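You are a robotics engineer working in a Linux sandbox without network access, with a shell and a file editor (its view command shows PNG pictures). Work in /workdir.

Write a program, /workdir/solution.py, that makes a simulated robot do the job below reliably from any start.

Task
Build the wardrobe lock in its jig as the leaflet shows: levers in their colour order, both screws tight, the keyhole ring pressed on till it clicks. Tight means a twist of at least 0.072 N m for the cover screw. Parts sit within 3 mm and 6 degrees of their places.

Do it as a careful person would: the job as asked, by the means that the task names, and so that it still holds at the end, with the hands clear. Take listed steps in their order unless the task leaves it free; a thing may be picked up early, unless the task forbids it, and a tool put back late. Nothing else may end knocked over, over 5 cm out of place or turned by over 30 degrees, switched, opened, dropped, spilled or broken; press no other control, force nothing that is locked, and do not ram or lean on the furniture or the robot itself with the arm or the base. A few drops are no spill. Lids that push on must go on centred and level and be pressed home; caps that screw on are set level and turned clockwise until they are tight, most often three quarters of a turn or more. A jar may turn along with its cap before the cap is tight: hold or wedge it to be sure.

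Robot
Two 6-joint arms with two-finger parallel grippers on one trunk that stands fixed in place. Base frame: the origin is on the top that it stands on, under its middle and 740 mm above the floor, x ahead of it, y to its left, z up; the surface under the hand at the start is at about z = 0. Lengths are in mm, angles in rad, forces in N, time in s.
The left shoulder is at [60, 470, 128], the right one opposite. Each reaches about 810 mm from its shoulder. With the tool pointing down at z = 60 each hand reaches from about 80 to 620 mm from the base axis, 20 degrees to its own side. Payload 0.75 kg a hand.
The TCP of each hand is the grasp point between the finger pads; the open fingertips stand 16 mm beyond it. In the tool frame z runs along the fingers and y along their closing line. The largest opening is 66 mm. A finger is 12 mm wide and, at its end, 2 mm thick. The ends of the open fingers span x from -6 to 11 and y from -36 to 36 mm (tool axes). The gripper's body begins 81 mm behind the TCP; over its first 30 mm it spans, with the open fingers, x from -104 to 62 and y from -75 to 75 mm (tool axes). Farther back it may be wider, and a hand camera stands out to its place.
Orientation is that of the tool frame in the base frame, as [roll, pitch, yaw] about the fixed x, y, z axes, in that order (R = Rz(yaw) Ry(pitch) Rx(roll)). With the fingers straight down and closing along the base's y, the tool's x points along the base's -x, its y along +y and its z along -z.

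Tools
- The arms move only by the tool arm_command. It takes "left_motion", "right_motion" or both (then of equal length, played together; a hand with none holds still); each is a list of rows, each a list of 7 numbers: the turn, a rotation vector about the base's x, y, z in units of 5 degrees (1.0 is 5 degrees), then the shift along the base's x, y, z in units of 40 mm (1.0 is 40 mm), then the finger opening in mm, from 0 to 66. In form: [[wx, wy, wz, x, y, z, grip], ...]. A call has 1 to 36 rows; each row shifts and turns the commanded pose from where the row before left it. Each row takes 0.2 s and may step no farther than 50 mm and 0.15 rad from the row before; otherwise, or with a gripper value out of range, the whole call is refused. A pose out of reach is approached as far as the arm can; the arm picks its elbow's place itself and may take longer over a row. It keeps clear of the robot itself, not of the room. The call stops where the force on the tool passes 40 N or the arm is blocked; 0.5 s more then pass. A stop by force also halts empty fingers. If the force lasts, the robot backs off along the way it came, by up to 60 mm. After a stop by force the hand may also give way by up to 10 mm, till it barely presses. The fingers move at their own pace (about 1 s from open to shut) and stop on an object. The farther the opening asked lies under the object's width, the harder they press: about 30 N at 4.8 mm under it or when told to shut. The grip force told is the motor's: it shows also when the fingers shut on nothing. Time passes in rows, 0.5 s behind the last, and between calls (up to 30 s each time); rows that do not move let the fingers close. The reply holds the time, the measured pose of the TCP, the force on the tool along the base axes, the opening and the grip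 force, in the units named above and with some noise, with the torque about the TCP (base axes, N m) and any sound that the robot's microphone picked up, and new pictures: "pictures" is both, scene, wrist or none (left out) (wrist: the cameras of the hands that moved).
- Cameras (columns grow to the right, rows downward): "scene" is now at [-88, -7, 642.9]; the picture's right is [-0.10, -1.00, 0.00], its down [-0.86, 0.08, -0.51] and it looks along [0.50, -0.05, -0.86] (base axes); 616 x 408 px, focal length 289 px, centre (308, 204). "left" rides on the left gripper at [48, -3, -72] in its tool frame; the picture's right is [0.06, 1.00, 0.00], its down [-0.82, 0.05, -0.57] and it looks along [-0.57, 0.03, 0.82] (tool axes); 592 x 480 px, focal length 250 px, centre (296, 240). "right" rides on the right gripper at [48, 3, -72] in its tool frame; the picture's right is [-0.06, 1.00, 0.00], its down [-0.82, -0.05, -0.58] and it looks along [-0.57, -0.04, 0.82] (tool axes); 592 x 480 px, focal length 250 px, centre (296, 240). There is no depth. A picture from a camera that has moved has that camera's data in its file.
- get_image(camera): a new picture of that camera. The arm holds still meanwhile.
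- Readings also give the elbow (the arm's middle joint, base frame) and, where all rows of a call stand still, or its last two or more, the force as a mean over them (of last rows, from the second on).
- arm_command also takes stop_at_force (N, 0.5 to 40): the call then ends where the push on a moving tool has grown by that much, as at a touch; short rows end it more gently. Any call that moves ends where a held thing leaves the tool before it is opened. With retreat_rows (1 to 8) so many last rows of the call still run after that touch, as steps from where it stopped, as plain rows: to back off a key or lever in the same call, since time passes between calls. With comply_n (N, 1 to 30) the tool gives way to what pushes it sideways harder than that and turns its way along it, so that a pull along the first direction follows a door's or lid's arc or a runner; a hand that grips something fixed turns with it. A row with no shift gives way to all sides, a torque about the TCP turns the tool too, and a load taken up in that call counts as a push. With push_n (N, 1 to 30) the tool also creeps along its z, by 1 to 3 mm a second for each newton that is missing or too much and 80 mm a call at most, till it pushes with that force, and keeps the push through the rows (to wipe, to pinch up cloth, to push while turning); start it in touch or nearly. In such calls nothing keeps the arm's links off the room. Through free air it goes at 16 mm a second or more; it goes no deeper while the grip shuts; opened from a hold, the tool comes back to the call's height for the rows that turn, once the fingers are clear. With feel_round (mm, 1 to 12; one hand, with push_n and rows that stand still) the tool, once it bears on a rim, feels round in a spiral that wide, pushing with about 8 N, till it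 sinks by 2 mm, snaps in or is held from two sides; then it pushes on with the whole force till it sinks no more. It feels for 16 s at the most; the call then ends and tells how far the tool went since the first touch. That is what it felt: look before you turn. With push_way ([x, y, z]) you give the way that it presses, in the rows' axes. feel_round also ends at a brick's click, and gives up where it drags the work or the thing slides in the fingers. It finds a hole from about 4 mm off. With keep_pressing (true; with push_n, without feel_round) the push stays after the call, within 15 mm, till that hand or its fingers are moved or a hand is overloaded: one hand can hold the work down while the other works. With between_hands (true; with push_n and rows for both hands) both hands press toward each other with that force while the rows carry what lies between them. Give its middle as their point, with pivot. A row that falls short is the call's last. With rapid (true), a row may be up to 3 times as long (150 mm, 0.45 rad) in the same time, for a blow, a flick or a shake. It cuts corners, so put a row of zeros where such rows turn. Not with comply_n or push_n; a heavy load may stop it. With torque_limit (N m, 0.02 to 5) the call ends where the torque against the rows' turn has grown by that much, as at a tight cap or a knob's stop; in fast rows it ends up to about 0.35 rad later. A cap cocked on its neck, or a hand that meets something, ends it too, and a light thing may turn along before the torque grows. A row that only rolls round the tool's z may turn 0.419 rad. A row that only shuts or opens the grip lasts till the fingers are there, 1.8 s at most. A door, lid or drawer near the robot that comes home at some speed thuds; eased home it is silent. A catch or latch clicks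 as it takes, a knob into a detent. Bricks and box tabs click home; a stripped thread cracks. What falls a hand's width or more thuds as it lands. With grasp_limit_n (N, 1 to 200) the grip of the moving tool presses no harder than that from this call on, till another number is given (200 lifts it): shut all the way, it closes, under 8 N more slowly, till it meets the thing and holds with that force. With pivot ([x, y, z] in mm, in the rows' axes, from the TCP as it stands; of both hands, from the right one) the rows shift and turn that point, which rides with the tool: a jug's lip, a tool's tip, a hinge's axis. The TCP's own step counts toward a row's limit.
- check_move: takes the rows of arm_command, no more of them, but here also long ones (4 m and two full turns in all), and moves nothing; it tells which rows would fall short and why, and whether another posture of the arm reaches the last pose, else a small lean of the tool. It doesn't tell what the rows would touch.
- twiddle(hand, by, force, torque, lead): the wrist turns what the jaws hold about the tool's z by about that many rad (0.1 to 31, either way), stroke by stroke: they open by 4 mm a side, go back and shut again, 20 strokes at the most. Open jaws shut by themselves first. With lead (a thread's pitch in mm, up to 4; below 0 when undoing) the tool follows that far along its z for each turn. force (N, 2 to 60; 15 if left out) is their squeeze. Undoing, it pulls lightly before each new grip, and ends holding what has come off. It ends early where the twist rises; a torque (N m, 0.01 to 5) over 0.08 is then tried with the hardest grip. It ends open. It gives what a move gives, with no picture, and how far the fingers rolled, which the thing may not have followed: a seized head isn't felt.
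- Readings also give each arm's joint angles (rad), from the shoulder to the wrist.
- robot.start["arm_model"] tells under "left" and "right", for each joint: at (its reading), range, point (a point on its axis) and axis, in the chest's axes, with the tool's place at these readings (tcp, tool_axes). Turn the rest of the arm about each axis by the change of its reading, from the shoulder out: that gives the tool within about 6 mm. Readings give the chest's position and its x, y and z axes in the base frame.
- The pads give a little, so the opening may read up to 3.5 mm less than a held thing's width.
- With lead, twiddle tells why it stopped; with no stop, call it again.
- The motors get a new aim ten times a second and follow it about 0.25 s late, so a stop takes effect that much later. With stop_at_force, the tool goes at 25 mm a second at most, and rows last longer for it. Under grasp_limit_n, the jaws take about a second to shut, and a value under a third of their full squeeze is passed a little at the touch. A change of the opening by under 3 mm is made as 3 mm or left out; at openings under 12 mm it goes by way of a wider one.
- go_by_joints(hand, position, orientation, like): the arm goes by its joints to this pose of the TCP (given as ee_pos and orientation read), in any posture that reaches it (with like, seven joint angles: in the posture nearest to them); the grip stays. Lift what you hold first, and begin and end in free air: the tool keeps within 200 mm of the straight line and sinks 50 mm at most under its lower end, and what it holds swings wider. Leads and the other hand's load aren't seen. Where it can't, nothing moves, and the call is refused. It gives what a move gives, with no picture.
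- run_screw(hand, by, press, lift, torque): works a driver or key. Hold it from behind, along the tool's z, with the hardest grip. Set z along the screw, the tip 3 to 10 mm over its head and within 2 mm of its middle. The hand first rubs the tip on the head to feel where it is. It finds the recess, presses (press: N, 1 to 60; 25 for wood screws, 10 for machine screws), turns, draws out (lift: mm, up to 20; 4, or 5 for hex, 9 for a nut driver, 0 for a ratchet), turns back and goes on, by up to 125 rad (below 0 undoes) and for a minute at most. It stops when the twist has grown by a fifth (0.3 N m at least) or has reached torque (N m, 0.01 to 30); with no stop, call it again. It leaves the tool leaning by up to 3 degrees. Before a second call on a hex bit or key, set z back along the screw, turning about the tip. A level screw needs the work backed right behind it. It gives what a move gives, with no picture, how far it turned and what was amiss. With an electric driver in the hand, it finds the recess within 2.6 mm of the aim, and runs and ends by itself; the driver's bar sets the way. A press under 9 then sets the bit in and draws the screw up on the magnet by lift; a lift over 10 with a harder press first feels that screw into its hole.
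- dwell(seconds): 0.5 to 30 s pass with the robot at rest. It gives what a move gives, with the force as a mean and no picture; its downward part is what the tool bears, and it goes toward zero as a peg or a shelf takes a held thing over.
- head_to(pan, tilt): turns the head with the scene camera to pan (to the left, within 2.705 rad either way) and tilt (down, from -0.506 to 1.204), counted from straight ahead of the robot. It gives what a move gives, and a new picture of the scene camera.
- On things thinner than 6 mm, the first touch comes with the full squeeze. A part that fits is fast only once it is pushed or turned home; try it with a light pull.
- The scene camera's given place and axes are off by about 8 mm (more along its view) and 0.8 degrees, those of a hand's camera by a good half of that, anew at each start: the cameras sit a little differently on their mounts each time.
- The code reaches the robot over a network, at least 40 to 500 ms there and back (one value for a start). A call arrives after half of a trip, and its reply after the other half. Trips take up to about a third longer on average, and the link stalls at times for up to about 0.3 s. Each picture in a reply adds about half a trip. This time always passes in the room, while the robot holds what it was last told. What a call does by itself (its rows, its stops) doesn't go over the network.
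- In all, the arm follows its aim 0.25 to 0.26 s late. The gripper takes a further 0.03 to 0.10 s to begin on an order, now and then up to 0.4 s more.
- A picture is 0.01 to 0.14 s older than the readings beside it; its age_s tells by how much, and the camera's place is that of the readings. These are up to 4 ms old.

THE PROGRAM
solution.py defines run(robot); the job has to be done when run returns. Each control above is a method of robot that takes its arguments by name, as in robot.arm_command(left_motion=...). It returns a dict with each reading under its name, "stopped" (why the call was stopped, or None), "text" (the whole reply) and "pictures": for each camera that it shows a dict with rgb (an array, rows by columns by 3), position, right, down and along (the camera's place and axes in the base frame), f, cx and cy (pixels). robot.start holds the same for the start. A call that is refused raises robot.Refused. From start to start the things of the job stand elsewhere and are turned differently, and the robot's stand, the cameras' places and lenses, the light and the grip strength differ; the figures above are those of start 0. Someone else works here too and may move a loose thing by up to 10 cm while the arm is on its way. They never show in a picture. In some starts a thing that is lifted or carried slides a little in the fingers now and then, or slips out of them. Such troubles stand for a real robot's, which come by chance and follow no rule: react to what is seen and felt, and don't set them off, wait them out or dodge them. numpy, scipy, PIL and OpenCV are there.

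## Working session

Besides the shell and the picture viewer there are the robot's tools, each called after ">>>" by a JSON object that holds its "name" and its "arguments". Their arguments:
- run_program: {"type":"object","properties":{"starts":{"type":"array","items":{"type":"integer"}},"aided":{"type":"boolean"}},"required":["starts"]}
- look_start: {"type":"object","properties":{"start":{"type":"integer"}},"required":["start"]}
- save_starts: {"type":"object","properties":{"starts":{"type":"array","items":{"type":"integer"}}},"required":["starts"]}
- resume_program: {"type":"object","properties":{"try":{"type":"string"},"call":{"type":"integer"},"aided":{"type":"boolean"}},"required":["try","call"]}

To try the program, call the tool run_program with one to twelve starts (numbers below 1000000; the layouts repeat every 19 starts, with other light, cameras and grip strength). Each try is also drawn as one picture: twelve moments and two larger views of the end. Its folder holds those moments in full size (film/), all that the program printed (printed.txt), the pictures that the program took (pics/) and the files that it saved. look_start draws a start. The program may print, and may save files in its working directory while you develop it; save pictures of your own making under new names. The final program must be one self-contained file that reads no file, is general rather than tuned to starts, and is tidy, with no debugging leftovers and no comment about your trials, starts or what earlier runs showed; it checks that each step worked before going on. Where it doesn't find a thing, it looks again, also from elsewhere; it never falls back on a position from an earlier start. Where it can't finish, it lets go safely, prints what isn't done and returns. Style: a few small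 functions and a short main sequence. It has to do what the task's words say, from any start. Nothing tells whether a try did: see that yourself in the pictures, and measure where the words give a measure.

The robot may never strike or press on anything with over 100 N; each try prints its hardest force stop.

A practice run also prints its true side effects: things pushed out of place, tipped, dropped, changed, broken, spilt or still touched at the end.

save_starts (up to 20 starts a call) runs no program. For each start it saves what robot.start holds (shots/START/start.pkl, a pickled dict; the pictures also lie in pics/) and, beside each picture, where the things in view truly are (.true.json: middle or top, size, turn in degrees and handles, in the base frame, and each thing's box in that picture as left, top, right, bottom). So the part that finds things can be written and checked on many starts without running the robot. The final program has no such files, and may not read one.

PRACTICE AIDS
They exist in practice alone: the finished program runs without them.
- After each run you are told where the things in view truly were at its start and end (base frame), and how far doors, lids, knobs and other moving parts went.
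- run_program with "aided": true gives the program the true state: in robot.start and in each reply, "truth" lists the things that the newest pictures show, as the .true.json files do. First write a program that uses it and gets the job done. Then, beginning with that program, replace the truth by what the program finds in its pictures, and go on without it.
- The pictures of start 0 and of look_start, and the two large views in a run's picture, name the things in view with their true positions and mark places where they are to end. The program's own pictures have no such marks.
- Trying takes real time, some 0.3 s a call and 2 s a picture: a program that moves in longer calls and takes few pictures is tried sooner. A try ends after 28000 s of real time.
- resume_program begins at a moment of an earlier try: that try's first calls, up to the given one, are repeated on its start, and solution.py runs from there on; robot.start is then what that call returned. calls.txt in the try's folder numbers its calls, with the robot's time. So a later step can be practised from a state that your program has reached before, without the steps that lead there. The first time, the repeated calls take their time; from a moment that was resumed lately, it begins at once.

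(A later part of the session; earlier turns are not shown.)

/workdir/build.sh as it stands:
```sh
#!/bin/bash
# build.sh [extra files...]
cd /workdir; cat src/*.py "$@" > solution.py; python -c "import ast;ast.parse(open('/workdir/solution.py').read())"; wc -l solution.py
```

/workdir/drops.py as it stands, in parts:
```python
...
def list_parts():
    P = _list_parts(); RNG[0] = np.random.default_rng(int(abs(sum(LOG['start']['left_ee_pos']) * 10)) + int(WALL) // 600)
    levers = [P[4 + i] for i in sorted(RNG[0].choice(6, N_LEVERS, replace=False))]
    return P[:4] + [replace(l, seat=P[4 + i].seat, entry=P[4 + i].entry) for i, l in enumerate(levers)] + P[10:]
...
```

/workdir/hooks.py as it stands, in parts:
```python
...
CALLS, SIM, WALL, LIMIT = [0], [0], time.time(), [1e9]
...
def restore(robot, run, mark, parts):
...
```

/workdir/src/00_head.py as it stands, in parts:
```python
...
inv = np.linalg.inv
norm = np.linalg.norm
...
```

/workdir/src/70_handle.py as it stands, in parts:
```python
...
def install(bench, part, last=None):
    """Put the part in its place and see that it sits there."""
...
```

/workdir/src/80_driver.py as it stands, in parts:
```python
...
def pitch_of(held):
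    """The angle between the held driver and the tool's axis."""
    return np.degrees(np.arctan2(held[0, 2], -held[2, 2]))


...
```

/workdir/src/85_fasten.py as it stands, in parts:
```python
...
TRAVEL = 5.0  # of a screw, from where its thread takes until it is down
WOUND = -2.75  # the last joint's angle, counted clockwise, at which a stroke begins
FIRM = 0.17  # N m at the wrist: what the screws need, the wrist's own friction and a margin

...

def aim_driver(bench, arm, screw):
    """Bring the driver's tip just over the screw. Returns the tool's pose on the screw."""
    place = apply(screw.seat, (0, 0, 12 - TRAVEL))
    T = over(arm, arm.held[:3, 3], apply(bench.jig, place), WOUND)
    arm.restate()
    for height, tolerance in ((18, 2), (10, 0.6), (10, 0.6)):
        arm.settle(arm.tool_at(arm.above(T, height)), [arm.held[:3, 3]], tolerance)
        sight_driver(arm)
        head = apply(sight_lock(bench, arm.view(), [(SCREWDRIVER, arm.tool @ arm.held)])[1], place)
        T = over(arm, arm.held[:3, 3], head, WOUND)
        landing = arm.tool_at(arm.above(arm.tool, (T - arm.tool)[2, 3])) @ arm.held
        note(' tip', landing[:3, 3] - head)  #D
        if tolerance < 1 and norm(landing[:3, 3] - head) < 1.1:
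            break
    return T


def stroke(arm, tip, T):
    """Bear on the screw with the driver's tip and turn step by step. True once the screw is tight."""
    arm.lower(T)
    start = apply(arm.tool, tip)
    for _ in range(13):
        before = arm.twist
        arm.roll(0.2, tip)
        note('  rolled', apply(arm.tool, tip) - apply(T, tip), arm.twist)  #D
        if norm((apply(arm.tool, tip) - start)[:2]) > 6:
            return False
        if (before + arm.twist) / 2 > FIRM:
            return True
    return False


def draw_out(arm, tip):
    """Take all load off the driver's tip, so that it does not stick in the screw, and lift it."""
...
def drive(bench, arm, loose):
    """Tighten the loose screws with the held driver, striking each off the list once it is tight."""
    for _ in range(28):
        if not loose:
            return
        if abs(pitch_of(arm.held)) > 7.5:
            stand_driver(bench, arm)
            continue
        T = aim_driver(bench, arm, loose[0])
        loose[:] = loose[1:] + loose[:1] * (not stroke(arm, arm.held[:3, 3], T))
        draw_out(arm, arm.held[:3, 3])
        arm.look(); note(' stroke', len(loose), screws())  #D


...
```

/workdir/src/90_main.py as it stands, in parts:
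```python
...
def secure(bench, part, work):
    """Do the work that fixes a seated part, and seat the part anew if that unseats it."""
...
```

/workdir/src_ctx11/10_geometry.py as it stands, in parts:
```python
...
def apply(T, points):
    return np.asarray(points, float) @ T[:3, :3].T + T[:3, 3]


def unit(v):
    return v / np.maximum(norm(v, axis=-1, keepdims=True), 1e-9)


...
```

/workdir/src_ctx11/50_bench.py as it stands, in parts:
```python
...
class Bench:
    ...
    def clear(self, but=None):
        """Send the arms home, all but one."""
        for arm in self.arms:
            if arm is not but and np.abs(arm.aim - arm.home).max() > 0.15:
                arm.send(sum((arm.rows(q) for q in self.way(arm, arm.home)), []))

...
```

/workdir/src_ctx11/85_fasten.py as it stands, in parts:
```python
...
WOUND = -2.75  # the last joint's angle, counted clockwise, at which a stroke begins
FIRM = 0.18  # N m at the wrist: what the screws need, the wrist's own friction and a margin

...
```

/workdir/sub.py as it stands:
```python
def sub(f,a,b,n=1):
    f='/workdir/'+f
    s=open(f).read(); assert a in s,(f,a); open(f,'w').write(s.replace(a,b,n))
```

```bash
cd /workdir && cat hooks.py drops.py res.py; echo ------; cat exp.py; echo -----; cat exp_reduced.py; cat n.sh s.sh
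```

```text
# ---- development hooks
import pickle, time, traceback, os
np.set_printoptions(precision=1, suppress=True, linewidth=170)
LOG = dict(looks=[], truth={}, notes=[], marks={}, moves=[])
CALLS, SIM, WALL, LIMIT = [0], [0], time.time(), [1e9]
def note(*a):
    line = '%d/%d ' % (CALLS[0], len(LOG['looks']) - 1) + ' '.join('%.2f' % x if isinstance(x, float) else str(np.array(x) if isinstance(x, list) else x) for x in a)
    LOG['notes'].append(line)
def _truths(part):
    key = {'case': 'lock case', 'bolt': 'lock bolt', 'cover': 'lock cover', 'screwdriver': 'cross screwdriver'}.get(part.name, 'cover screw' if 'screw' in part.name else part.name.replace(' lever', ' lock lever'))
    return [t for t in LOG.get('now') or [] if t['name'] == key]
def true(part): return [(t['centre'], t['yaw'], t['tilt']) for t in _truths(part)].__repr__().replace('.0', '')
def err(part, T):
    p = part.shape.points; c = apply(T, (p.min(0) + p.max(0)) / 2 + [0, 0, -1 if part.shape is COVER or 'lever' in part.name else 0])
    return min([c - t['centre'] for t in _truths(part)], key=norm, default=c)
def state(bench):
    return dict(jig=bench.jig, leaflets=bench.leaflets, built={p.name: T for p, T in bench.built.items()},
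                arms=[(a.offsets, a.mount, a.aim, a.opening) for a in bench.arms], views=[v.index for v in bench.views], lock_views=[v.index for v in bench.lock_views], call=CALLS[0])
def checkpoint(bench, name):
    LOG['marks'][name] = state(bench); note('==== done', name, 'wall %.0f cpu %.0f sim %.0f' % (time.time() - WALL, time.process_time(), SIM[0]))
class Spy:
    def __init__(s, robot): s._r = robot; s.start = robot.start; s.Refused = robot.Refused; s.note(robot.start)
    def note(s, r):
        if r.get('pictures') and 'truth' in r: LOG['now'] = r['truth']
    def __getattr__(s, name):
        def call(**k):
            r = getattr(s._r, name)(**k); CALLS[0] += 1; s.note(r); assert time.time() - WALL < LIMIT[0], 'dev time limit'; SIM[0] = r.get('time_s', SIM[0])
            if r['stopped'] or 'out of reach' in r['text']: note('   !!', name, r['stopped'], [l for l in r['text'].split('\n') if 'out of reach' in l].__repr__())
            for l in r['text'].split('\n'):
                if l.startswith(('sound', 'heard')) or 'microphone' in l: note('   ))', l)
            return r
        return call
def restore(robot, run, mark, parts):
    L = pickle.load(open('/workdir/runs/%s/log.pkl' % run, 'rb')); S = L['marks'][mark]
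    b = Bench(SimpleNamespace(start=L['start'])); b.robot = robot; b.jig, b.leaflets = S['jig'], S['leaflets']
    LOG['start'] = L['start']; LOG['bench'] = b
    for a, (a.offsets, a.mount, a.aim, a.opening) in [(a, x) for a, x in zip(b.arms, S['arms'])]: a.robot, a.reply = robot, robot.start; a.aim, a.opening = a.read, min(66, a.width)
    b.built = {p: S['built'][p.name] for p in parts if p.name in S['built']}
    for i in S['views'] + S['lock_views']:
        l = L['looks'][i]; LOG['looks'].append(l)
        v = View(dict(rgb=cv2.imdecode(l['jpg'], 1), f=l['f'], cx=296, cy=240, right=[1, 0, 0], down=[0, 1, 0], along=[0, 0, 1], position=[0, 0, 0]), l['camera'])
        mask_fingers(v, l['tool'], l['width']); v.index = len(LOG['looks']) - 1; v.tool, v.arm = l['tool'], b.arms[l['h'] == 'left']
        (b.views if i in S['views'] else b.lock_views).append(v)
    return b
_look = Arm.look
def look(self):
    v = _look(self)
    LOG['looks'].append(dict(h=self.hand, call=CALLS[0], jpg=cv2.imencode('.jpg', self.picture['rgb'], [cv2.IMWRITE_JPEG_QUALITY, 96, cv2.IMWRITE_JPEG_SAMPLING_FACTOR, cv2.IMWRITE_JPEG_SAMPLING_FACTOR_444])[1], f=self.picture['f'], camera=v.camera, tool=self.tool, width=self.width, truth=LOG.get('now')))
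    v.index = len(LOG['looks']) - 1
    return v
Arm.look = look
_send = Arm.send
def send(self, rows, **k):
    aim = self.aim.copy(); ok = _send(self, rows, **k); r = self.reply
    LOG['moves'].append((CALLS[0], self.hand, ok and 'push_n' not in k, aim, self.read, r[self.hand + '_contact_force'], r[self.hand + '_wrist_torque'], self.width, r[self.hand + '_grasp_force']))
    return ok
Arm.send = send
_run = run
def run(robot):
    t = time.process_time(); LOG['start'] = robot.start
    try: _run(Spy(robot))
    except Exception: print(traceback.format_exc()[-400:])
    print('cpu %.0f' % (time.process_time() - t), 'looks', len(LOG['looks']), 'calls', CALLS[0])
    if 'bench' in LOG: LOG['end'] = state(LOG.pop('bench'))
    pickle.dump(LOG, open('log.pkl', 'wb')); open('notes.txt', 'w').write('\n'.join(LOG['notes']) + '\n')
def screws(): return str([(t['centre'], t['yaw'], t['tilt']) for t in LOG.get('now') or [] if 'screw' in t['name'] and 'cross' not in t['name'] and t['centre'][2] > 20]).replace('.0', '')
def extra(r): return ' | '.join(l for l in r['text'].split('\n') if not l.startswith(('time_s', 'left_', 'right_', 'chest', 'head', 'left joints', 'right joints')))
def tw(T): return to_twist(T) * [1, 1, 1, 57.3, 57.3, 57.3]


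# ---- reduced job with deliberate drops (development only)
DROP_RATE, N_LEVERS, FAST, LIMIT[0] = 0, 0, False, 3300
_list_parts, _put, _drive, _calibrate, _run_down = list_parts, put, drive, calibrate, run_down
RNG, DROPPED = [None], set()
def list_parts():
    P = _list_parts(); RNG[0] = np.random.default_rng(int(abs(sum(LOG['start']['left_ee_pos']) * 10)) + int(WALL) // 600)
    levers = [P[4 + i] for i in sorted(RNG[0].choice(6, N_LEVERS, replace=False))]
    return P[:4] + [replace(l, seat=P[4 + i].seat, entry=P[4 + i].entry) for i, l in enumerate(levers)] + P[10:]
def maybe_drop(bench, arm, part, T):
    r = RNG[0]
    if part.name in DROPPED: return
    DROPPED.add(part.name)
    if r.random() > DROP_RATE * (0.4 if part.shape in (CASE, COVER) else 1): return
    aside = r.normal(0, r.choice([2, 2, 20, 40]), 2)
    T = shift(*aside, r.uniform(0, 30) if norm(aside) < 8 else 32) @ T
    if not within_reach(arm.joints(raised(T, 32))): return
    bench.go(arm, T)
    last, arm.held = arm.tool @ arm.held, None
    arm.grip(part.width + 12); note('#### DROP', part.name, aside, last[2, 3])
    raise Slipped(arm, last)
def put(bench, arm, part):
    maybe_drop(bench, arm, part, raised(placing(bench, arm, part, inv(arm.held))[1], part.entry + 10))
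    return _put(bench, arm, part)
def drive(bench, arm, loose):
    if loose and DROP_RATE:
        stand_driver(bench, arm)
        maybe_drop(bench, arm, DRIVER, raised(arm.tool, -20))
    if FAST and loose:
        for s in loose: aim_driver(bench, arm, s); arm.lift(22)
        loose.clear()
    _drive(bench, arm, loose)
def run_down(bench, screw):
    if FAST and 'second' in screw.name: return True
    return _run_down(bench, screw)


# ---- resume (development only)
def _run(robot):
    parts = list_parts(); P = {p.name: p for p in parts + [DRIVER]}
    _, run, mark, names = min(CASES, key=lambda c: abs(c[0] - robot.start['time_s']))
    note('resume', run); LIMIT[0] = 900
    bench = restore(robot, run, mark, parts)
    for arm in bench.arms: let_go(arm, OPEN) if arm.tool[2, 3] < 120 else 0
    for i, name in enumerate(names):
        part = P[name]
        if 'lever' in name: k = 4 + sum('lever' in p.name for p in bench.built); part = replace(part, seat=parts[k].seat, entry=parts[k].entry)
        install(bench, part, None if i else bench.jig @ part.seat)
------


def _run(robot):
    parts = list_parts(); LIMIT[0] = 1e9
    bench = restore(robot, '063_start11', 'second screw secured', parts)
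    arm = fetch(bench, DRIVER); t = time.time()
    for i in range(12):
        if abs(pitch_of(arm.held)) > 7.5: stand_driver(bench, arm)
        T = aim_driver(bench, arm, parts[12 - i % 2]); tip = arm.held[:3, 3]
        def at(): return apply(arm.tool, tip) - apply(T, tip)
        out = [tip]; arm.lower(T); out.append(at())
        for k in range(10):
            arm.roll(0.2, tip); out += [at()] * int(k % 3 == 0 or arm.twist > 0.14) + [int(100 * arm.twist)]
            if arm.twist > 0.14: break
        draw_out(arm, tip); arm.look(); note('TRY', *out, [t['yaw'] for t in LOG['now'] if t['name'] == 'cover screw'])
        if time.time() - t > 480: break
-----


def run(robot):
    bench = Bench(robot); LOG['bench'] = bench
    parts = list_parts()
    bench.clear(); calibrate(bench); survey(bench); checkpoint(bench, 'survey')
    for part in [parts[i] for i in (0, 2, 10, 13, 11, 12)]:
        try:
            if part is parts[13]: survey(bench)
            install(bench, part); checkpoint(bench, part.name)
        except Unfinished as e:
            print(e)
            if part.shape in (CASE, COVER): return
    arm, held, (home, first) = ready_driver(bench); s = arm.chain.sense; tip = held[:3, 3]
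    checkpoint(bench, 'driver')
    def say(tag): note(tag, apply(arm.tool, tip) - head, 'q6 %.0f lag %.0f' % (np.degrees(arm.read[5]), 1000 * (arm.aim - arm.read)[5]), arm.reply['right_contact_force'], arm.reply['right_wrist_torque'][2], screws())
    def roll(by, **k):
        return arm.send(arm.rows(arm.aim + [0, 0, 0, 0, 0, by * s]), **k)
    def approach(boss, up, q6):
        nonlocal head, tip, held
        head = apply(bench.jig, (*boss, HEAD_TOP))
        arm.settle(over(bench, arm, tip, head + (0, 0, up + 9), q6), [tip], 2, rise=14)
        fit = sight_driver(arm, held); held = inv(arm.tool) @ fit.T; tip = held[:3, 3]
        head = apply(sight_lock(bench, arm.view(), [(SCREWDRIVER, fit.T)])[1], (*boss, HEAD_TOP))
        arm.settle(over(bench, arm, tip, head + (0, 0, up + 5), q6), [tip], 0.6, rise=14)
        note(' tip', fit.score, tip)
    head = None
    if holding(arm, DRIVER) and norm(tip[:2]) < 12:
        if parts[11] in bench.built:
            for k in range(2):
                approach(BOSSES[0], 5, 0.0)
                arm.use('run_screw', by=45, press=8, lift=4, torque=0.1); note(extra(arm.reply)); arm.look(); say('run')
                arm.lift(20)
        if parts[12] in bench.built and holding(arm, DRIVER):
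            for k in range(10):
                up = max(0, 5 - 0.7 * k)
                approach(BOSSES[1], up, -2.7 * s)
                T = over(bench, arm, tip, head + (0, 0, up - 2), -2.7 * s)
                arm.lower(T, overrun=3); say('down')
                arm.send(arm.rows(arm.joints(T) + arm.load(6, tip), 3))
                ok = roll(4.8, torque_limit=0.06, pictures='wrist'); say('rolled')
                if not ok: break
                arm.lift(12)
            if not ok:
                if arm.read[5] * s > 1.8:
                    arm.lift(12); approach(BOSSES[1], 0, -2.7 * s); T = over(bench, arm, tip, head + (0, 0, -2), -2.7 * s)
                    arm.lower(T, overrun=3); arm.send(arm.rows(arm.joints(T) + arm.load(6, tip), 3)); roll(4.8, torque_limit=0.06, pictures='wrist'); say('rolled')
                arm.send(arm.rows(arm.read + arm.load(6, tip), 3))
                for k in range(16):
                    roll(0.03 if k < 8 else 0.09, pictures='wrist'); say('step')
                    if 'crack' in arm.reply['text']: break
        arm.lift(40)
    if holding(arm, DRIVER):
        return_driver(bench, arm, held, home, first); arm.look(); note('back', true(DRIVER), err(DRIVER, home))
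    bench.clear()
#!/bin/bash
# n.sh run from-pattern [exclude] [count]
awk "/$2/{f=1} f" runs/$1/notes.txt | grep -Ev "${3:-XXXX}" | sed 's/  */ /g; s/\[ /[/g; s/ \]/]/g; s/stopped in row.*the torque grew.*/TQ/; s/the force on the tool passed its limit at/FORCE/; s/(the readings are from.*//; s/approached as far as the arm can//' | cut -c1-170 | head -${4:-1000}
#!/bin/bash
# s.sh run from [count]: compact notes for the screw phase
./n.sh $1 "$2" "settle|down \[| miss |scraped| held | plan | hover |${4:-XXXX}" 2000 | sed 's/ wall.*sim/ sim/; s/\[(\[/[/; s/)\]//; s/, /,/g' | cut -c1-135 | awk '/touch|part way/{l=$0; sub(/^[^ ]* (touch|part way) /,"",l); printf "%s%s; ", ($2=="touch"?"T" substr($1,1,index($1,"/")-1) ": ":""), l; n=1; next} /spun/{printf "w%s ", $3; n=1; next} /rolled/{printf "r%s ", $NF; n=1; next} {if(n)print ""; n=0; print}' | head -${3:-60}
```

```bash
cd /workdir && ls runs | tail -6; ./n.sh 067_start11 "plan" "settle|restated|hover|grip" 90 | cut -c1-200
```

```text
063_start11
063_start14
064_start11
065_start11
066_start11
067_start11
5/16 plan right 3.06 103.00 [-7.6 -1.6 166.8] 31.30
11/17 down [16.7 3.3 1. -0.3]
17/17 swung [5.5 -1.7 6.5 -0.4 1.6 0.3] 31.60
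21/18 driver 0.69 226 [0.8 0.2 171.6] [1.9 -0.1 6.6]
25/19 driver 0.68 226 [1.3 0.2 171.9] [1.8 -0.1 6.9]
25/19 tip [-1.9 -0.5 -0.1]
27/20 driver 0.72 229 [1.7 0.1 172.1] [1.7 -0. 7.1]
27/20 tip [0.3 1.2 -0.1]
31/21 driver 0.72 227 [1.8 -0.2 172.1] [1.7 -0. 7.1]
31/21 tip [-0.6 0.3 -0.]
35/21 down [7.9 5.2 5.2 5.1 5.]
52/22 TRY [1.8 -0.2 172.1] [1.8 1.9 5.4] [1.7 2. 5.5] 0 0 1 [2.1 2. 5.6] 7 6 -2 [3.1 1.9 5.4] 4 4 2 [3.5 1.4 5.3] 5 [-133. 151.]
56/23 driver 0.74 228 [1.5 0.1 172.1] [1.8 0. 7.1]
56/23 tip [-1.1 -0.5 -0.2]
59/24 driver 0.76 228 [1.4 0.1 172.1] [1.8 0. 7.1]
59/24 tip [-0.2 -0.2 -0.1]
63/24 down [9.6 3.2 3.2 3.1 3.1]
79/25 TRY [1.4 0.1 172.1] [0.7 0.8 3.1] [1.9 1.3 3.2] 12 6 6 [2.8 0.2 3.] 1 7 6 [2.8 -0.6 3.1] 5 8 [2.3 -0.9 2.] 17 [-150. 150.]
83/26 driver 0.71 226 [-0.7 1.6 171.6] [1.8 -0.1 6.7]
83/26 tip [-1.7 -2.5 -0.4]
87/27 driver 0.67 227 [0.1 1.7 171.8] [1.8 -0. 6.8]
87/27 tip [0.8 0.3 -0.]
91/27 down [9.1 5.1 5.3 5.2 5.]
108/28 TRY [0.1 1.7 171.8] [3.8 3.1 5.4] [4.3 2.7 5.4] 3 4 6 [5.4 1.7 5.2] 4 6 6 [6.1 1.5 1.1] 3 0 5 [6. 1.7 1.1] 3 [-150. 151.]
112/29 driver 0.71 225 [-1.2 0.9 171.6] [1.8 0. 6.6]
112/29 tip [-1.2 -0.2 -0.2]
118/30 driver 0.70 226 [-1. 0.6 171.7] [1.8 -0. 6.7]
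118/30 tip [-0. -0.9 -0.1]
121/30 down [10.2 3.5 3.5 3.5]
130/31 TRY [-1. 0.6 171.7] [0.8 -0.2 3.5] [0.8 -0.2 2.4] 11 [1. -0.4 2.4] 24 [-159. 151.]
134/32 driver 0.69 222 [-2.9 1. 171.3] [1.9 -0. 6.4]
134/32 tip [-3.3 -2. -0.4]
137/33 driver 0.72 223 [-2.6 1. 171.4] [1.8 -0.1 6.5]
137/33 tip [0.1 0.3 -0.]
141/33 down [10.8 3.5 3.5 3.3 3.3]
155/34 TRY [-2.6 1. 171.4] [0.8 2.3 3.6] [1.6 2.1 3.6] 8 5 9 [2.7 0.6 3.6] 6 6 5 [2.8 -0.8 2.4] 18 [-159. 144.]
159/35 driver 0.71 220 [-6.7 2.5 170.8] [2. -0.1 6.]
159/35 tip [-3.7 -4.7 -0.1]
162/36 driver 0.74 221 [-6.6 2.5 170.9] [2. -0.1 6.1]
162/36 tip [0.7 0.9 -0.1]
166/36 down [10.5 4.1 4. 4. 4.]
175/37 TRY [-6.6 2.5 170.9] [3.7 2.4 4.] [4.1 2. 3.7] 0 [5. 1.3 2.8] 28 [-159. 144.]
179/38 driver 0.69 219 [-11.2 3.1 170.3] [2.1 -0.1 5.9]
179/38 tip [-4.5 -4.2 -0.5]
184/39 driver 0.70 219 [-12.5 0.8 172.2] [1.7 -0.1 7.8]
184/39 tip [-2.2 1.5 0.]
188/40 driver 0.68 219 [-12.5 0.9 171.9] [1.8 -0. 7.6]
188/40 tip [0.7 0.1 -0.]
192/40 down [10.1 5.8 5.8 5.8 5.8]
209/41 TRY [-12.5 0.9 171.9] [1.1 1.3 6.] [2.7 2.4 6.] 8 5 4 [3.9 1.7 5.8] 5 3 7 [4.3 1.2 5.7] 2 3 11 [4. -0.3 2.4] 9 [-159. 133.]
212/42 driver 0.67 212 [-18.1 0.1 171.2] [1.9 0. 7.5]
212/42 tip [-5.5 -3.4 0.1]
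215/43 driver 0.68 212 [-18.5 2.9 170.9] [2.1 -0.2 7.2]
215/43 tip [1.3 -2.6 -0.]
217/44 driver 0.61 214 [-18.6 3.4 170.8] [2.2 -0.2 7.1]
217/44 tip [1.1 -0.6 -0.1]
221/44 down [9.8 6.1 6.1 6.1 6.2]
238/45 TRY [-18.6 3.4 170.8] [1.9 0.6 6.1] [3.4 1.5 5.7] 4 5 8 [4.8 0.9 5.6] 8 9 7 [5.1 0.4 1.2] 8 11 13 [3. 0.8 1.1] 4 [-159. 133.]
242/46 driver 0.61 195 [-25.5 3.9 169.2] [2.2 -0.1 6.6]
242/46 tip [-7.1 -4.3 -0.3]
245/47 driver 0.69 194 [-25.7 3.4 169.] [2.3 -0. 6.4]
245/47 tip [-0.9 0.3 -0.1]
249/47 down [10.5 6.3 6.3 6.1 6.1]
266/48 TRY [-25.7 3.4 169.] [1.6 2.6 6.3] [2.6 3.2 6.3] 6 0 10 [5.3 2.4 5.7] 4 -2 0 [5.1 1.6 1.6] -2 -4 4 [4.7 1.7 1.1] 0 [-159. 133.]
```

```bash
cd /workdir && cat src/50_bench.py src/27_catalog.py
```

```text
# ---------------------------------------------------------------- the bench and the ways over it

TRAVEL_HEIGHT = 90
JIG_TOP = 12
APPROACH, RELEASE = 9, 4  # how much wider than a part the fingers open to take it and to let it go
RELAY = 8  # the cost of setting a part down on its way
# Balls round the hand in the tool's frame: x, y, z, radius.
BODY = np.array([(-86, 0, -99, 24), (-86, 0, -125, 24), (-50, 0, -110, 28), (46, 0, -80, 20), (0, 0, -112, 32),
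                 (0, 58, -99, 22), (0, -58, -99, 22), (0, 0, -150, 40), (0, 0, -200, 45),
                 (0, 35, -50, 26), (0, -35, -50, 26), (3, 30, 5, 10), (3, -30, 5, 10)])


class Bench:
    """What is known of the workplace."""

    def __init__(self, robot):
        self.robot, self.arms = robot, [Arm(robot, hand) for hand in ("right", "left")]
        self.jig, self.dice = np.eye(4), np.random.default_rng(0)
        self.views, self.lock_views = [], []  # the latest of the table, and of the lock as it should be
        self.built = {}  # the parts in the lock, with their poses in the jig's frame
        self.origins = {}  # where each thing lay, and how it was held, when it was first taken
        self.leaflets = np.array([(1e4, 0.0)])  # points along the feet of the leaflets, which lean back

    def solids(self, jig=None):
        """The shapes and poses of the jig and of the parts in it."""
        jig = self.jig if jig is None else jig
        return [(JIG, jig)] + [(part.shape, jig @ T) for part, T in self.built.items()]

    def obstacles(self):
        return self.solids() + [(TRAYS, self.jig)]

    def before_leaflets(self, spots):
        nearest = np.abs(self.leaflets[:, 1] - spots[..., 1:2].astype("f4")).argmin(-1)
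        return spots[..., 0] < self.leaflets[nearest, 0] + 5

    def room(self, arm, q):
        """How far the arm stays from the leaflets, the mast, its own stand and the things on the table."""
        places, _, tool = arm.chain.frames(q + arm.offsets)
        balls = np.vstack([apply(tool, BODY[:, :3]), np.linspace(places[3], places[2], 4)])
        (x, y, z), radius = balls.T, np.r_[BODY[:, 3], [40] * 4]
        ahead = (self.leaflets[:, :1] + 0.35 * z - x).clip(0) * 0.94
        leaflet = np.sqrt(ahead ** 2 + (self.leaflets[:, 1:] - y) ** 2 + (z - 270).clip(0) ** 2).min(0)
        mast = np.hypot(x, y) - np.where(z < 75, 45, 25)
        stand = np.maximum(np.hypot(x - places[0, 0], y - places[0, 1]) - 100, z - 170)
        lock = norm((np.abs(apply(inv(self.jig), balls)) - (60, 29, 28)).clip(0), axis=1)
        table = np.where(np.r_[BODY[:, 2] < -60, [True] * 4], np.minimum(lock, z - np.where(x < self.jig[0, 3] - 70, 11, 22)), 1e3)
        return (np.min([leaflet, mast, stand, table], 0) - radius).min()

    def aloft(self, arm, q):
        """Joint angles over q with the fingertips at the height of travel."""
        tool = arm.tool_at(q)
        tool = raised(tool, max(0, TRAVEL_HEIGHT - apply(tool, TIP)[2]))
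        inward = unit((arm.chain.shoulder - tool[:3, 3]) * (1, 1, 0))
        for step in (0, 10, -10, 20, -20, 35, -35, 50, -50):
            if within_reach(above := arm.joints(pose(step * inward) @ tool)):
                return above
        return np.clip(arm.joints(tool), LOW, HIGH)

    def way(self, arm, q):
        """Joint waypoints to q at the height of travel, round the leaflets and the mast."""
        start, end = self.aloft(arm, arm.aim), self.aloft(arm, q)
        inner = arm.joints(shift(270, -200 * arm.chain.sense, 170) @ DOWN)
        middle = self.aloft(arm, (start + end) / 2)
        corners = [np.r_[inner[:5], roll] for roll in (start[5], end[5])]
        enough = min(25, self.room(arm, start) - 3, self.room(arm, end) - 3)
        for via in ([middle], corners[:1], corners[1:], corners):
            way = [start, *via, end]
            if all(self.room(arm, between) > enough for a, b in zip(way, way[1:]) for between in np.linspace(a, b, 9)):
                break
        return way

    def clear(self, but=None):
        """Send the arms home, all but one."""
        for arm in self.arms:
            if arm is not but and np.abs(arm.aim - arm.home).max() > 0.15:
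                arm.send(sum((arm.rows(q) for q in self.way(arm, arm.home)), []))

    def go(self, arm, T):
        """Travel to T and come down on it. False if the move was cut short."""
        self.clear(but=arm)
        top = arm.joints(backed(T, 32))
        near = norm(arm.tool[:2, 3] - T[:2, 3]) < 12 and np.abs(top - arm.aim)[3:].max() < 0.25
        rows = sum((arm.rows(q) for q in ([] if near else self.way(arm, top))), [])
        if not arm.send(rows + arm.descent(T, 32) + arm.rest()):
            return False
        arm.aim = arm.read
        return True

    def view_from(self, arm, T):
        arm.opening = OPEN
        self.go(arm, T)
        return arm.look()

    def view_again(self, before):
        """A view from where an earlier one was taken, which marks what has changed."""
        before.arm.opening = OPEN
        self.go(before.arm, before.tool)
        before.arm.settle(before.tool, tolerance=2)
        view = before.arm.look()
        view.compare(before)
        note(' again', before.index, view.fresh.sum())  #D
        return view

    def strain(self, arm, T, rise=32):
        """A cost for working at T: infinite if the arm cannot, high if it is cramped there."""
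        low, high = arm.joints(T), arm.joints(backed(T, rise))
        if not (within_reach(low) and within_reach(high)):
            return np.inf
        room = self.room(arm, low)
        stretch = max(0, 0.95 - high[2]) ** 2 * 8 + max(0, -0.1 - high[1]) * 6 + 0.03 * low[5] ** 2
        return np.inf if room < 0 else stretch + 6 * np.exp(-room / 10)

    def viewpoints(self, arm, target, distance):
        """Tool poses that show the target clear of the fingers, each with a cost."""
        ray = arm.mount[:3, :3] @ unit(np.array([0, -0.42, 1]))
        for yaw in range(-180, 180, 15):
            for pitch in (-25, -11, 5, 20, 35):
                T = turn("z", yaw) @ turn("y", -pitch) @ DOWN
                T[:3, 3] = target - T[:3, :3] @ (arm.mount[:3, 3] + ray * distance)
                if apply(T, TIP)[2] > 54 and np.isfinite(cost := self.strain(arm, T)):
                    yield cost + 4 * (1 + T[2, :3] @ ray), T


@dataclass(eq=False)
class Part:
    """What the program knows of a part. Points are in the part's own frame."""
    name: str
    shape: Shape
    seat: np.ndarray  # its pose in the lock
    entry: float  # how far above its seat it first meets the lock
    keys: list  # the points that have to be lined up
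    grip: tuple  # the point between the pads
    depth: float  # how far the fingertips reach past that point
    width: float
    paint: tuple  # its tint against that of wood
    patch: list  # points that show the paint
    size: tuple  # the length and breadth of the painted patch
    levels: tuple  # heights at which it may rest
    rests: tuple = (np.eye(4),)  # the ways it may lie
    leans: tuple = ()  # further tilts that it may have
    holds: tuple = ()  # other places to grip it, from grip, that serve to move it out of a corner
    thickness: float = 0  # its width when it is gripped by its faces
    round: bool = False
    play: float = 0.5  # how well it has to be lined up
    leeway: float = 1.6  # how far from its seat it may seem to sit
    plain: float = 0.58  # the least belief in a fit that shows the part plainly
    fallen: bool = False

    @property
    def middle(self):
        return np.mean(self.patch, 0)


STEEL, BRASS = (-0.35, -0.07, 0.25), (0.33, 0.35, 0.3)
LEVERS = [("red", 16, (0.35, -0.75, -0.17)), ("white", 13, (-0.34, -0.08, 0.55)), ("blue", 18, (-0.87, -0.19, -0.05)),
          ("purple", 14, (-0.54, -0.76, -0.05)), ("green", 17, (-0.39, 0.58, -0.15)), ("black", 15, (-0.34, -0.13, -0.4))]
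PROPPED = [turn("x", a) @ turn("y", b) for a in (-7, 0, 7) for b in (-7, 0, 7)]


def dots(xs, ys, z):
    return [(x, y, z) for x in xs for y in ys]


def list_parts():
    """The parts in the leaflet's order."""
    rolled = [turn("x", a) for a in (-45, -33, -20, 0, 20, 33, 45)]
    parts = [
        Part("case", CASE, np.eye(4), 9.7, dots((-25, 25), [0], 0), (0, 0, 15), 6, 58,
             STEEL, dots(range(-30, 31, 15), (-9, 0, 14), FLOOR), (104, 58), (0, 10), leans=PROPPED,
             holds=dots((-25, 25), [0], 0), thickness=RIM, play=0.8),
        Part("bolt", BOLT, shift(-11, 10, FLOOR), 26, [(-41, 0, 0), (15, 0, 0)], (-50, 0, 11), 4, 19.6,
             STEEL, dots((-15, 10, 22, 32), (-2, 6), 3) + dots((-48, -36), (-5, 5), 17), (110, 20), (0, 12, 22),
             leans=PROPPED, holds=[(16, 0, 0), (36, 0, -8), (75, 0, -8)], thickness=17),
        Part("key barrel", BARREL, shift(*KEY, FLOOR), 14.5, [(0, 0, 0)], (0, 0, 22), 4.5, 12,
             BRASS, loop(arc(0, 0, 4.2), 28), (12, 12), (0, 10), thickness=28, round=True, plain=0.52),
        Part("guide sleeve", SLEEVE, shift(*GUIDE, FLOOR), 14.5, [(0, 0, 0)], (0, 0, 13.5), 3.5, 10.7,
             (-0.26, -0.07, -0.5), loop(arc(0, 0, 4), 17), (11, 11), (0, 10), thickness=17, round=True)]
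    for i, (colour, belly, paint) in enumerate(LEVERS):
        z = FLOOR + 3 + LEAF * i
        parts.append(Part(colour + " lever", lever_shape(belly), shift(*PIVOT, z), 29 - z, [(0, 0, 0)], (-5, 0, 1.2), 3, 19,
                          paint, dots([-51], (-6, 0, 6), 2) + dots((-44, -36, -28), (-8, 8.3), 2), (34, 24), (0, 12, 22),
                          leans=rolled, holds=[(-44, 0, 0)], thickness=LEAF))
    parts.append(Part("cover", COVER, shift(z=RIM), 10, [(*KEY, 0), (*PIVOT, 0)], (0, 0, 1), 2.5, 58,
                      STEEL, dots((-40, -20, 0, 20, 42), (-5, 3, 20), 2), (104, 58), (0, 12, 22),
                      leans=PROPPED, holds=dots((-25, 25, -44, 44), [0], 0), thickness=2))
    for side, boss in zip(("first", "second"), BOSSES):
        parts.append(Part(side + " screw", SCREW, shift(*boss, RIM - 2.7), 4.7, [(0, 0, 0)], (0, 0, 11.5), 2.5, 8.6,
                          (-0.27, -0.03, 0.1), [(0, 0, z) for z in (3, 5, 7, 10, 11, 12)], (14, 7), (0, 10),
                          rests=[shift(z=1.9) @ turn("y", 75)], thickness=14, round=True, leeway=2.6, plain=0.45))
    parts.append(Part("keyhole ring", RING, shift(*KEY, RIM + 2), 8, [(0, 0, 0)], (0, 0, 4.5), 3, 22,
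                      BRASS, loop(arc(0, 0, 8), 8), (22, 22), (0, 10), thickness=8, round=True, leeway=2.3, plain=0.52))
    return parts


def resting(part, R):
    """The pose of the part turned by R with its lowest point on the table."""
    return shift(z=-apply(R, part.shape.points)[:, 2].min()) @ R


def tumbled(part, on_jig):
    """The part as it may lie after a fall."""
    if part is DRIVER:
        turns = [turn("y", a) for a in (-95, -87, -80)]
    elif part.round:
        turns = [turn("y", a) for a in {RING: (0, 30, 90, 180), SCREW: (0, 40, 64, 77, 180), SLEEVE: (0, 30, 60, 90),
                                        BARREL: (0, 30, 60, 90, 120)}[part.shape]]
    else:
        turns = [turn("x", a) for a in (0, -22, 22, 180)] + [turn("y", a) for a in (-15, 15)]
        turns += [turn("x", a) for a in (-90, -55, 55, 90) if part.width < 30]
    return replace(part, rests=[resting(part, R) for R in turns], levels=(2, 13, 24, 35) if on_jig else (0, 13), leans=PROPPED, fallen=True)


def kinds(part, T):
    """The part with its usual grip and, if it lies on its side, with a grip from face to face at its upper edge."""
    if not part.thickness or abs(T[2, 1]) < 0.74:
        return [part]
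    return [part, replace(part, width=part.thickness, round=False, holds=dots((-3, 3), [0], 0) if part.round else part.holds[:1],
                          grip=(part.grip[0], np.sign(T[2, 1]) * (part.width / 2 - 4), part.thickness / 2))]


DRIVER = Part("screwdriver", SCREWDRIVER, shift(53, 12, 13) @ turn("z", 180), 0, [(0, 0, 0)], (0, 0, 165), 8, 31.3,
              (-0.39, -0.04, -0.2), dots([13], (-6, 0, 6), 135) + dots([14], (-6, 0, 6), 176), (62, 32), (0,),
              rests=[shift(z=6) @ turn("y", -87)], plain=0.5)
```

```bash
cd /workdir && cp -r src src_ctx12 && python - <<'E'
from sub import sub
f='src/85_fasten.py'
sub(f,'FIRM = 0.17','FIRM = 0.18')
sub(f,'''def aim_driver(bench, arm, screw):
    """Bring the driver's tip just over the screw. Returns the tool's pose on the screw."""
    place = apply(screw.seat, (0, 0, 12 - TRAVEL))
''','''def aim_driver(bench, arm, screw, scatter):
    """Bring the driver's tip just over the screw. Returns the tool's pose on the screw.

    The tip creeps outward as it bears, so it is aimed a little toward the shoulder, and at random by scatter.
    """
    inward = unit(apply(inv(bench.jig @ screw.seat), arm.chain.shoulder)[:2])
    place = apply(screw.seat, (*bench.dice.normal(0.7 * inward, scatter), 12 - TRAVEL))
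''')
sub(f,'''        if norm((apply(arm.tool, tip) - start)[:2]) > 6:
            return False
        if (before + arm.twist) / 2 > FIRM:
            return True
    return False
''','''        if (before + arm.twist) / 2 > FIRM:
            return True
        if norm((apply(arm.tool, tip) - start)[:2]) > 6:
            break
    return False
''')
sub(f,'''    for _ in range(28):
        if not loose:
            return
        if abs(pitch_of(arm.held)) > 7.5:''','''    for attempt in range(30):
        if not loose:
            return
        if abs(pitch_of(arm.held)) > 5.5:''')
sub(f,'aim_driver(bench, arm, loose[0])','aim_driver(bench, arm, loose[0], min(1.2, 0.1 * attempt))')
E
cat > exp.py <<'E'


def _run(robot):
    parts = list_parts(); LIMIT[0] = 1500
    bench = restore(robot, '063_start11', 'second screw secured', parts)
    *works, cover, first, second, ring = parts
    for screw in (first, second):
        secure(bench, screw, run_down)
    secure(bench, cover, tighten)
    for arm in bench.arms:
        arm.clicked = False
    install(bench, ring)
    secure(bench, ring, press_home)
    bench.clear()
E
sed -i 's/for s in loose: aim_driver(bench, arm, s);/for s in loose: aim_driver(bench, arm, s, 0);/' drops.py
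./build.sh hooks.py exp.py; python names.py
```

```text
2103 solution.py
unused globals ['extra', 'os']
unused in survey {'cost'}
unused in _run {'works'}
unused in note {'s'}
```

>>> {"name": "resume_program", "arguments": {"try": "063_start11", "call": 522, "aided": true}}

```text
start 11: the program ran to its end; ended at 1818 s after 265 calls; force stops 1, the hardest at 40 N; side effects: none; picture: runs/068_start11/film.png
truly, at the start (base frame, mm): lock case middle [268.0, -181.0, 27.0], turned -146.0 degrees; lock bolt middle [363.0, -189.0, 31.0], turned -90.0 degrees; guide sleeve middle [488.0, 88.0, 9.0], turned -96.0 degrees; key barrel middle [203.0, 160.0, 14.0], turned 97.0 degrees; red lock lever middle [406.0, 311.0, 23.0], turned -92.0 degrees; white lock lever middle [282.0, 208.0, 23.0], turned -90.0 degrees; blue lock lever middle [347.0, 309.0, 23.0], turned -84.0 degrees; purple lock lever middle [401.0, 203.0, 23.0], turned -91.0 degrees; green lock lever middle [280.0, 308.0, 23.0], turned -90.0 degrees; black lock lever middle [341.0, 208.0, 23.0], turned -90.0 degrees; lock cover middle [429.0, -193.0, 23.0], turned -91.0 degrees; cover screw middle [492.0, 256.0, 4.0], turned -82.0 degrees; keyhole ring middle [508.0, -236.0, 4.0], turned -108.0 degrees; lock leaflet middle [629.0, 31.0, 133.0], turned -90.0 degrees; cross screwdriver middle [251.0, -364.0, 15.0], turned 7.0 degrees; new spring middle [293.0, 560.0, 20.0], turned -90.0 degrees
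truly, at the end (base frame, mm): lock case middle [303.0, 20.0, 27.0], turned -90.0 degrees; lock bolt middle [313.0, 32.0, 24.0], turned -90.0 degrees; key barrel middle [287.0, 20.0, 29.0], turned 143.0 degrees; red lock lever middle [406.0, 311.0, 23.0], turned -92.0 degrees; white lock lever middle [282.0, 208.0, 23.0], turned -90.0 degrees; blue lock lever middle [347.0, 309.0, 23.0], turned -84.0 degrees; purple lock lever middle [401.0, 203.0, 23.0], turned -91.0 degrees; green lock lever middle [280.0, 308.0, 23.0], turned -90.0 degrees; black lock lever middle [341.0, 208.0, 23.0], turned -90.0 degrees; lock cover middle [303.0, 20.0, 34.0], turned -91.0 degrees; cover screw middle [285.0, -21.0, 32.0], turned -159.0 degrees; cover screw middle [285.0, 61.0, 32.0], turned 123.0 degrees; keyhole ring middle [287.0, 21.0, 39.0], turned 53.0 degrees; new spring middle [293.0, 560.0, 20.0], turned -90.0 degrees; cross screwdriver middle [250.0, -361.0, 15.0], turned 5.0 degrees; bridge plate middle [333.0, 740.0, 92.0], turned -90.0 degrees
cpu 26 looks 56 calls 265
```

```bash
cd /workdir && ./s.sh 068_start11 "restated" 120 "restated| tip | driver "
```

```text
w7.80 w7.80 w7.80 w7.80 w0.00 w0.00 w0.00 w0.00 
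52/16 seated 1 0.83 [0. 0.3 0.6] [285,-20,32],-143,0),([285,62,32],150,0
54/17 seated 2 0.80 [0.3 -0.9 1.6] [285,-20,32],-143,0),([285,62,32],150,0
54/17 ==== done first screw secured sim 1332
w0.00 w0.00 w0.00 w0.00 w7.50 w7.50 w7.50 w7.50 
104/19 seated 1 0.69 [1.1 -1. -0.2] [285,-20,32],-143,0),([285,62,32],145,0
106/20 seated 2 0.62 [0.8 0.1 -0.4] [285,-20,32],-143,0),([285,62,32],145,0
106/20 ==== done second screw secured sim 1451
111/22 inspect screwdriver False 0.50 tilt 85.52 [-5.8 0.6 -4.] 
116/24 inspect screwdriver False 0.19 tilt 86.91 [54.2 468.9 -3.9] 
127/28 !! arm_command stopped in row 16 (right hand): FORCE 40 N 
146/36 inspect screwdriver False 0.51 tilt 85.46 [-6. 0.5 -4.1] 
154/37 grip 2.14 32.80 [0.1 0.3 -2.9]
158/37 swung [2.2 -2.1 13.5 -0.7 1.7 0.] 31.60
r0.16 r0.21 
182/41 stroke 1 [285,-21,32],-159,0),([285,61,32],145,0
r0.02 r0.08 r0.01 r0.08 r0.07 r0.06 r0.09 r0.21 r0.31 
211/44 stroke 0 [285,-21,32],-159,0),([285,61,32],123,0
214/44 swung [-3. 0.5 -4.5 0.3 -0.7 0.] 32.50
222/46 refit screwdriver 0.56 tilt 84.84 [-6.6 2.9 -4.5] [250,-361,15],5,0
224/47 seated 0.90 off 1.00 askew 1.49 False [303,21,34],-91,0
224/47 ==== done cover secured sim 1725
228/49 inspect keyhole ring False 0.69 tilt 0.29 [-4.8 5.4 0.7] 
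235/50 grip -0.43 19.10 [-1.2 -2.6 0.6]
247/52 lower 0 0.79 [0.9 0.7]
252/53 seated 0.81 off 1.00 askew 0.66 False [287,21,40],53,0
252/53 ==== done keyhole ring sim 1781
261/54 )) heard: snap
261/54 pressed 20 [-2.6 0.7 -0.3 0. -1.2 -0.1] [1.8 -2.9 23.6] 13.30
264/55 seated 0.80 off 0.49 askew 0.18 False [287,21,39],53,0
264/55 ==== done keyhole ring secured sim 1814
```

```bash
cd /workdir && cat src/60_find.py | sed -n 1,175p; sed -n '648,651p' runs/068_start11/calls.txt | cut -c1-300; cat mv.py jq.py
```

```text
# ---------------------------------------------------------------- finding the parts

TABLE = np.stack(np.meshgrid(np.arange(-100, 620, 2), np.arange(-600, 420, 2), [0]), -1)[:, :, 0]


def painted_spots(view, part, allowed):
    """Allowed places that show a patch of the part's paint and size, the best first: score, place and yaw.

    The patch has to lie amid bare wood or, if the part has fallen, to be new.
    """
    spots = TABLE + (0, 0, np.mean(part.levels) + apply(part.rests[0], part.middle)[2])
    pixels = view.project(spots)
    like = view.likeness(part.paint, spots).astype("f4")
    known = view.sample(view.free, pixels, cv2.INTER_NEAREST) * allowed
    other = np.where(known, (norm(view.sample(view.contrast, pixels)[..., :2], axis=2) / 0.25).clip(0, 1), 0.3)
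    if part.fallen:
        like, other = (like + 0.1) * view.sample(cv2.erode(view.fresh, np.ones((3, 3))), pixels), 0 * other
    line = np.arange(-(part.size[0] // 4) - 7, part.size[0] // 4 + 8) * 2
    cells, scores = np.stack(np.meshgrid(line, line, [0]), -1)[:, :, 0], []
    for yaw in range(0, 180, 10 if part.size[0] > 50 else 30):
        outside = norm((np.abs(apply(turn("z", -yaw), cells))[..., :2] + 3 - np.array(part.size) / 2).clip(0), axis=2) - 3
        patch, band = outside < 0, (outside > 4) & (outside < 10)
        scores.append(cv2.filter2D(like, -1, patch / patch.sum()) * (1 - 0.8 * cv2.filter2D(other.astype("f4"), -1, band / band.sum())) ** 2)
    score = np.max(scores, 0)
    if part.shape is SCREW and not part.fallen:
        score = 0.4 * score + view.sample(view.specks, pixels)
    score = score * allowed * np.minimum(1, 330 / norm(spots - view.eye, axis=2)) ** 2
    peaks = (score > 0.005) & (score == cv2.dilate(score, np.ones((9, 9))))
    return sorted(zip(score[peaks], spots[peaks], np.argmax(scores, 0)[peaks] * 180 / len(scores)), key=lambda spot: -spot[0])


def judge(views, part, fit):
    """Add to a fit how sure it is to be the part, from its edges and its paint."""
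    patch, fit.belief = apply(fit.T, part.patch), 0.0
    for view in views:
        if (shown := view.sees(patch)).sum() > 2:
            paint = view.likeness(part.paint, patch[None])[0, shown].mean()
            tint = np.median(view.sample(view.contrast, view.project(patch[None]))[0, shown], 0)
            nearest = min(LEVERS, key=lambda lever: norm((tint - lever[2]) * (1, 1, 0.6)))[0]
            if "lever" not in part.name or nearest in part.name:
                fit.belief = max(fit.belief, fit.score * min(1, paint / 0.35, fit.count / 40) ** 0.5 * np.mean(shown) ** 0.2)
    return fit


def recognise(views, part, spot, yaw, solids=()):
    """The part's best fit with its paint about the spot and its length about the yaw, either way round."""
    sigma = spread(3, 2, 1, 8) if part.round and not part.fallen else spread(4, 4, 3, 3)
    large, fits = part.size[0] > 50, []
    span = 40 if large and part.fallen else 4 + 0.2 * part.size[0] + 8 * part.fallen
    for rest in part.rests:
        middle = apply(rest, part.middle)
        yaws = [0] if part.round and abs(rest[2, 2]) > 0.999 else np.arange(0, 360, 15 if part.round else 5)
        yaws = [a for a in yaws if not large or abs((a - yaw + 90) % 180 - 90) < 23 + 15 * part.fallen]
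        for level in part.levels:
            place = pose(views[0].on_plane(views[0].project(spot), level + middle[2]))
            guesses = [place @ turn("z", a) @ pose(-middle) @ rest for a in yaws]
            fits.append(locate(views, part.shape, guesses, span, sigma, keep=3 - part.fallen))

    def leant(fit):
        about = pose(part.middle)
        while part.leans:
            other = locate(views, part.shape, [fit.T @ about @ lean @ inv(about) for lean in part.leans], 5, sigma, (), (-4, 0, 4), 4)
            if other.merit < fit.merit + 0.01:
                break
            fit = other
        if part.fallen:
            fit = fit_edges(views, part.shape, fit.T, sigma, solids, (1.5, 1, 0.7), fit.T @ about)
        return judge(views, part, fit)
    return max(map(leant, sorted(fits, key=lambda fit: -fit.merit)[:1 + 4 * part.fallen]), key=lambda fit: fit.belief * fit.merit)


def candidates(part, views, allowed):
    """Fits of the part at the likeliest places in the views, the most convincing first."""
    spots = sorted(((*spot, view) for view in views for spot in painted_spots(view, part, allowed)), key=lambda s: -s[0])
    doubtful = []
    for score, spot, yaw, view in spots[:30]:
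        fit = recognise([view], part, spot, yaw)
        if fit.belief > part.plain + 0.18:
            yield fit
        else:
            doubtful.append((fit.belief ** 3 * score, fit))
    yield from (fit for _, fit in sorted(doubtful, key=lambda pair: -pair[0]))


def look_at(bench, arm, spot):
    """Two close views of the spot, from above and then from aside."""
    choices, views = list(bench.viewpoints(arm, spot, 150)), []

    def cost(choice):
        ray = unit(apply(choice[1], arm.mount[:3, 3]) - spot)
        apart = min([norm(ray - unit(view.eye - spot)) for view in views] + [0.55])
        return choice[0] - 4 * apart + 0.1 * norm(arm.joints(choice[1]) - arm.aim)
    while choices and len(views) < 2:
        views.append(bench.view_from(arm, min(choices, key=cost)[1]))
    return views


def inspect(bench, views, part, spot, allowed):
    """The part's best fit about the spot."""
    best = judge([], part, Fit(pose(spot)))
    near = allowed & (norm((TABLE - spot)[..., :2], axis=2) < (25 if part.fallen else 45))
    spots = painted_spots(views[0], part, near)[:3 - part.fallen] if views else []
    for score, place, yaw in spots:
        if score > 0.5 * spots[0][0] and best.belief < part.plain + 0.18 * (not part.fallen):
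            best = max(best, recognise(views, part, place, yaw, bench.solids()), key=lambda fit: fit.belief)
    note('inspect', part.name, part.fallen, best.belief, 'tilt', tilt_of(best.T), err(part, best.T), true(part) * part.fallen)  #D
    return best


def open_table(bench, bar=(91, 53)):
    """The cells of the table where loose things may lie, bar those that are so near the jig's middle."""
    barred = (np.abs(apply(inv(bench.jig), TABLE))[..., :2] < bar).all(2)
    on_stand = norm((TABLE - bench.arms[0].chain.shoulder)[..., :2], axis=2) < 110
    return bench.before_leaflets(TABLE) & (norm(TABLE, axis=2) > 55) & ~barred & ~on_stand


def search_after(bench, part, last):
    """Fits of a part that has left the hand: where it last was, then wherever something has changed nearby."""
    def fallen(place):
        return tumbled(part, (np.abs(apply(inv(bench.jig), place))[:2] < (105, 70)).all())
    spot = np.minimum(apply(last, part.middle), (1e4, 1e4, 25))
    views = look_at(bench, handiest(bench, part, last), spot)
    if views:
        fit = locate(views, part.shape, [last], 10, spread(4, 4, 5, 5), bench.solids(), (0, -5))
        rolled = [recognise(views, fallen(spot), spot, 0, bench.solids())] if part.shape is SCREW else []
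        fit = max([judge(views, part, fit), *rolled], key=lambda fit: fit.belief)
        note('refit', part.name, fit.belief, 'tilt', tilt_of(fit.T), err(part, fit.T), true(part))  #D
        yield fit
    nearby, around = norm((TABLE - spot)[..., :2], axis=2) < 140, lattice(60, 20) + spot * (1, 1, 0)
    earlier = sorted(bench.views, key=lambda view: -view.sees(around).mean() / norm(view.eye - spot))[:3]
    for before in bench.lock_views + earlier if norm(spot - bench.jig[:3, 3]) < 110 else earlier + bench.lock_views:
        allowed = nearby & open_table(bench, (60, 38) if bench.built and before in earlier else (0, 0))
        view = bench.view_again(before)
        for score, place, _ in painted_spots(view, fallen(spot), allowed)[:2]:
            note('  change', score, place)  #D
            if score > 0.12:
                if norm((place - spot)[:2]) > 25:
                    spot, views = place, look_at(bench, handiest(bench, part, pose(place)), place)
                yield inspect(bench, [*views, view] if before in earlier else [view, *views], fallen(place), place, allowed)


def search(bench, part, last):
    """Fits of the part: where it last was or where the survey shows it, then where new surveys do."""
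    if last is not None:
        best = judge([], part, Fit(last))
        for fit in search_after(bench, part, last):
            yield fit
            best = max(best, fit, key=lambda fit: fit.belief)
        best.belief += 0.08
        yield best
    for attempt in range(last is not None, 4):
        allowed, tried = open_table(bench, (60, 38)) if attempt else open_table(bench), []
        for guess in candidates(part, survey(bench, 330 - 30 * attempt) if attempt else bench.views, allowed):
            spot = apply(guess.T, part.middle)
            if all(norm(spot - other) > 25 for other in tried):
                tried.append(spot)
                views = look_at(bench, handiest(bench, part, guess.T), spot)
                for kind in [part] + [tumbled(part, False)] * (attempt > 1):
                    yield inspect(bench, views, kind, spot, allowed)
            if len(tried) > attempt + 1:
                break


def find(bench, part, last=None, mistaken=()):
    """The pose of a loose part, other than the mistaken ones. A round part that lies on its side has its y up."""
    ruled_out = [*mistaken, *(T for shape, T in bench.solids() if shape is part.shape)]
    ruled_out += [bench.jig @ shift(x, y, -3) for x, y, _, _ in JIG.lathes if part.shape is SCREW]  # the jig's pins look alike
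    for fit in search(bench, part, last):
        if fit.belief > part.plain and all(norm(apply(fit.T - T, part.middle)) > 5 for T in ruled_out):
            return fit.T @ turn("z", np.degrees(np.arctan2(-fit.T[2, 0], fit.T[2, 1])) * (part.round and 30 < tilt_of(fit.T) < 150))
    raise Unfinished(f"the {part.name} was not found")
648 1516.2 s get_image
649 1520.1 s arm_command
650 1520.2 s get_image
651 1528.2 s arm_command
from dev import *
def mv(run,c0,c1):
    b,L,P=bench_of(run); A={a.hand:a for a in b.arms}; f=lambda v:' '.join('%.1f'%x for x in v)
    for m in L['moves']:
        if c0<=m[0]<=c1:
            a=A[m[1]]; r=apply(inv(b.jig)@a.tool_at(m[4]),TIP)
            print(m[0], f(r),'| lead',f(apply(inv(b.jig)@a.tool_at(m[3]),TIP)-r),'| F',f(m[5]), '| w',m[7])
if __name__=='__main__': mv(sys.argv[1],int(sys.argv[2]),int(sys.argv[3]))
from dev import *
run,c0,c1=sys.argv[1],int(sys.argv[2]),int(sys.argv[3])
L=pickle.load(open('runs/%s/log.pkl'%run,'rb')); M=[m for m in L['moves'] if c0<=m[0]<=c1]; q0=M[0][4]
f=lambda v,p=1:' '.join('%5.*f'%(p,x) for x in v)
for m in M:
    pl,ax,T=Chain(L['start'],m[1]).frames(m[4]); tau=(ax*(np.cross(T[:3,3]-pl,m[5])/1000+m[6])).sum(1)
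    print(m[0],'dq',f((m[4]-q0)[:5]*1000,0),'| lead',f((m[3]-m[4])[:5]*1000,0),'| -tau',f(-tau[:5]))
```

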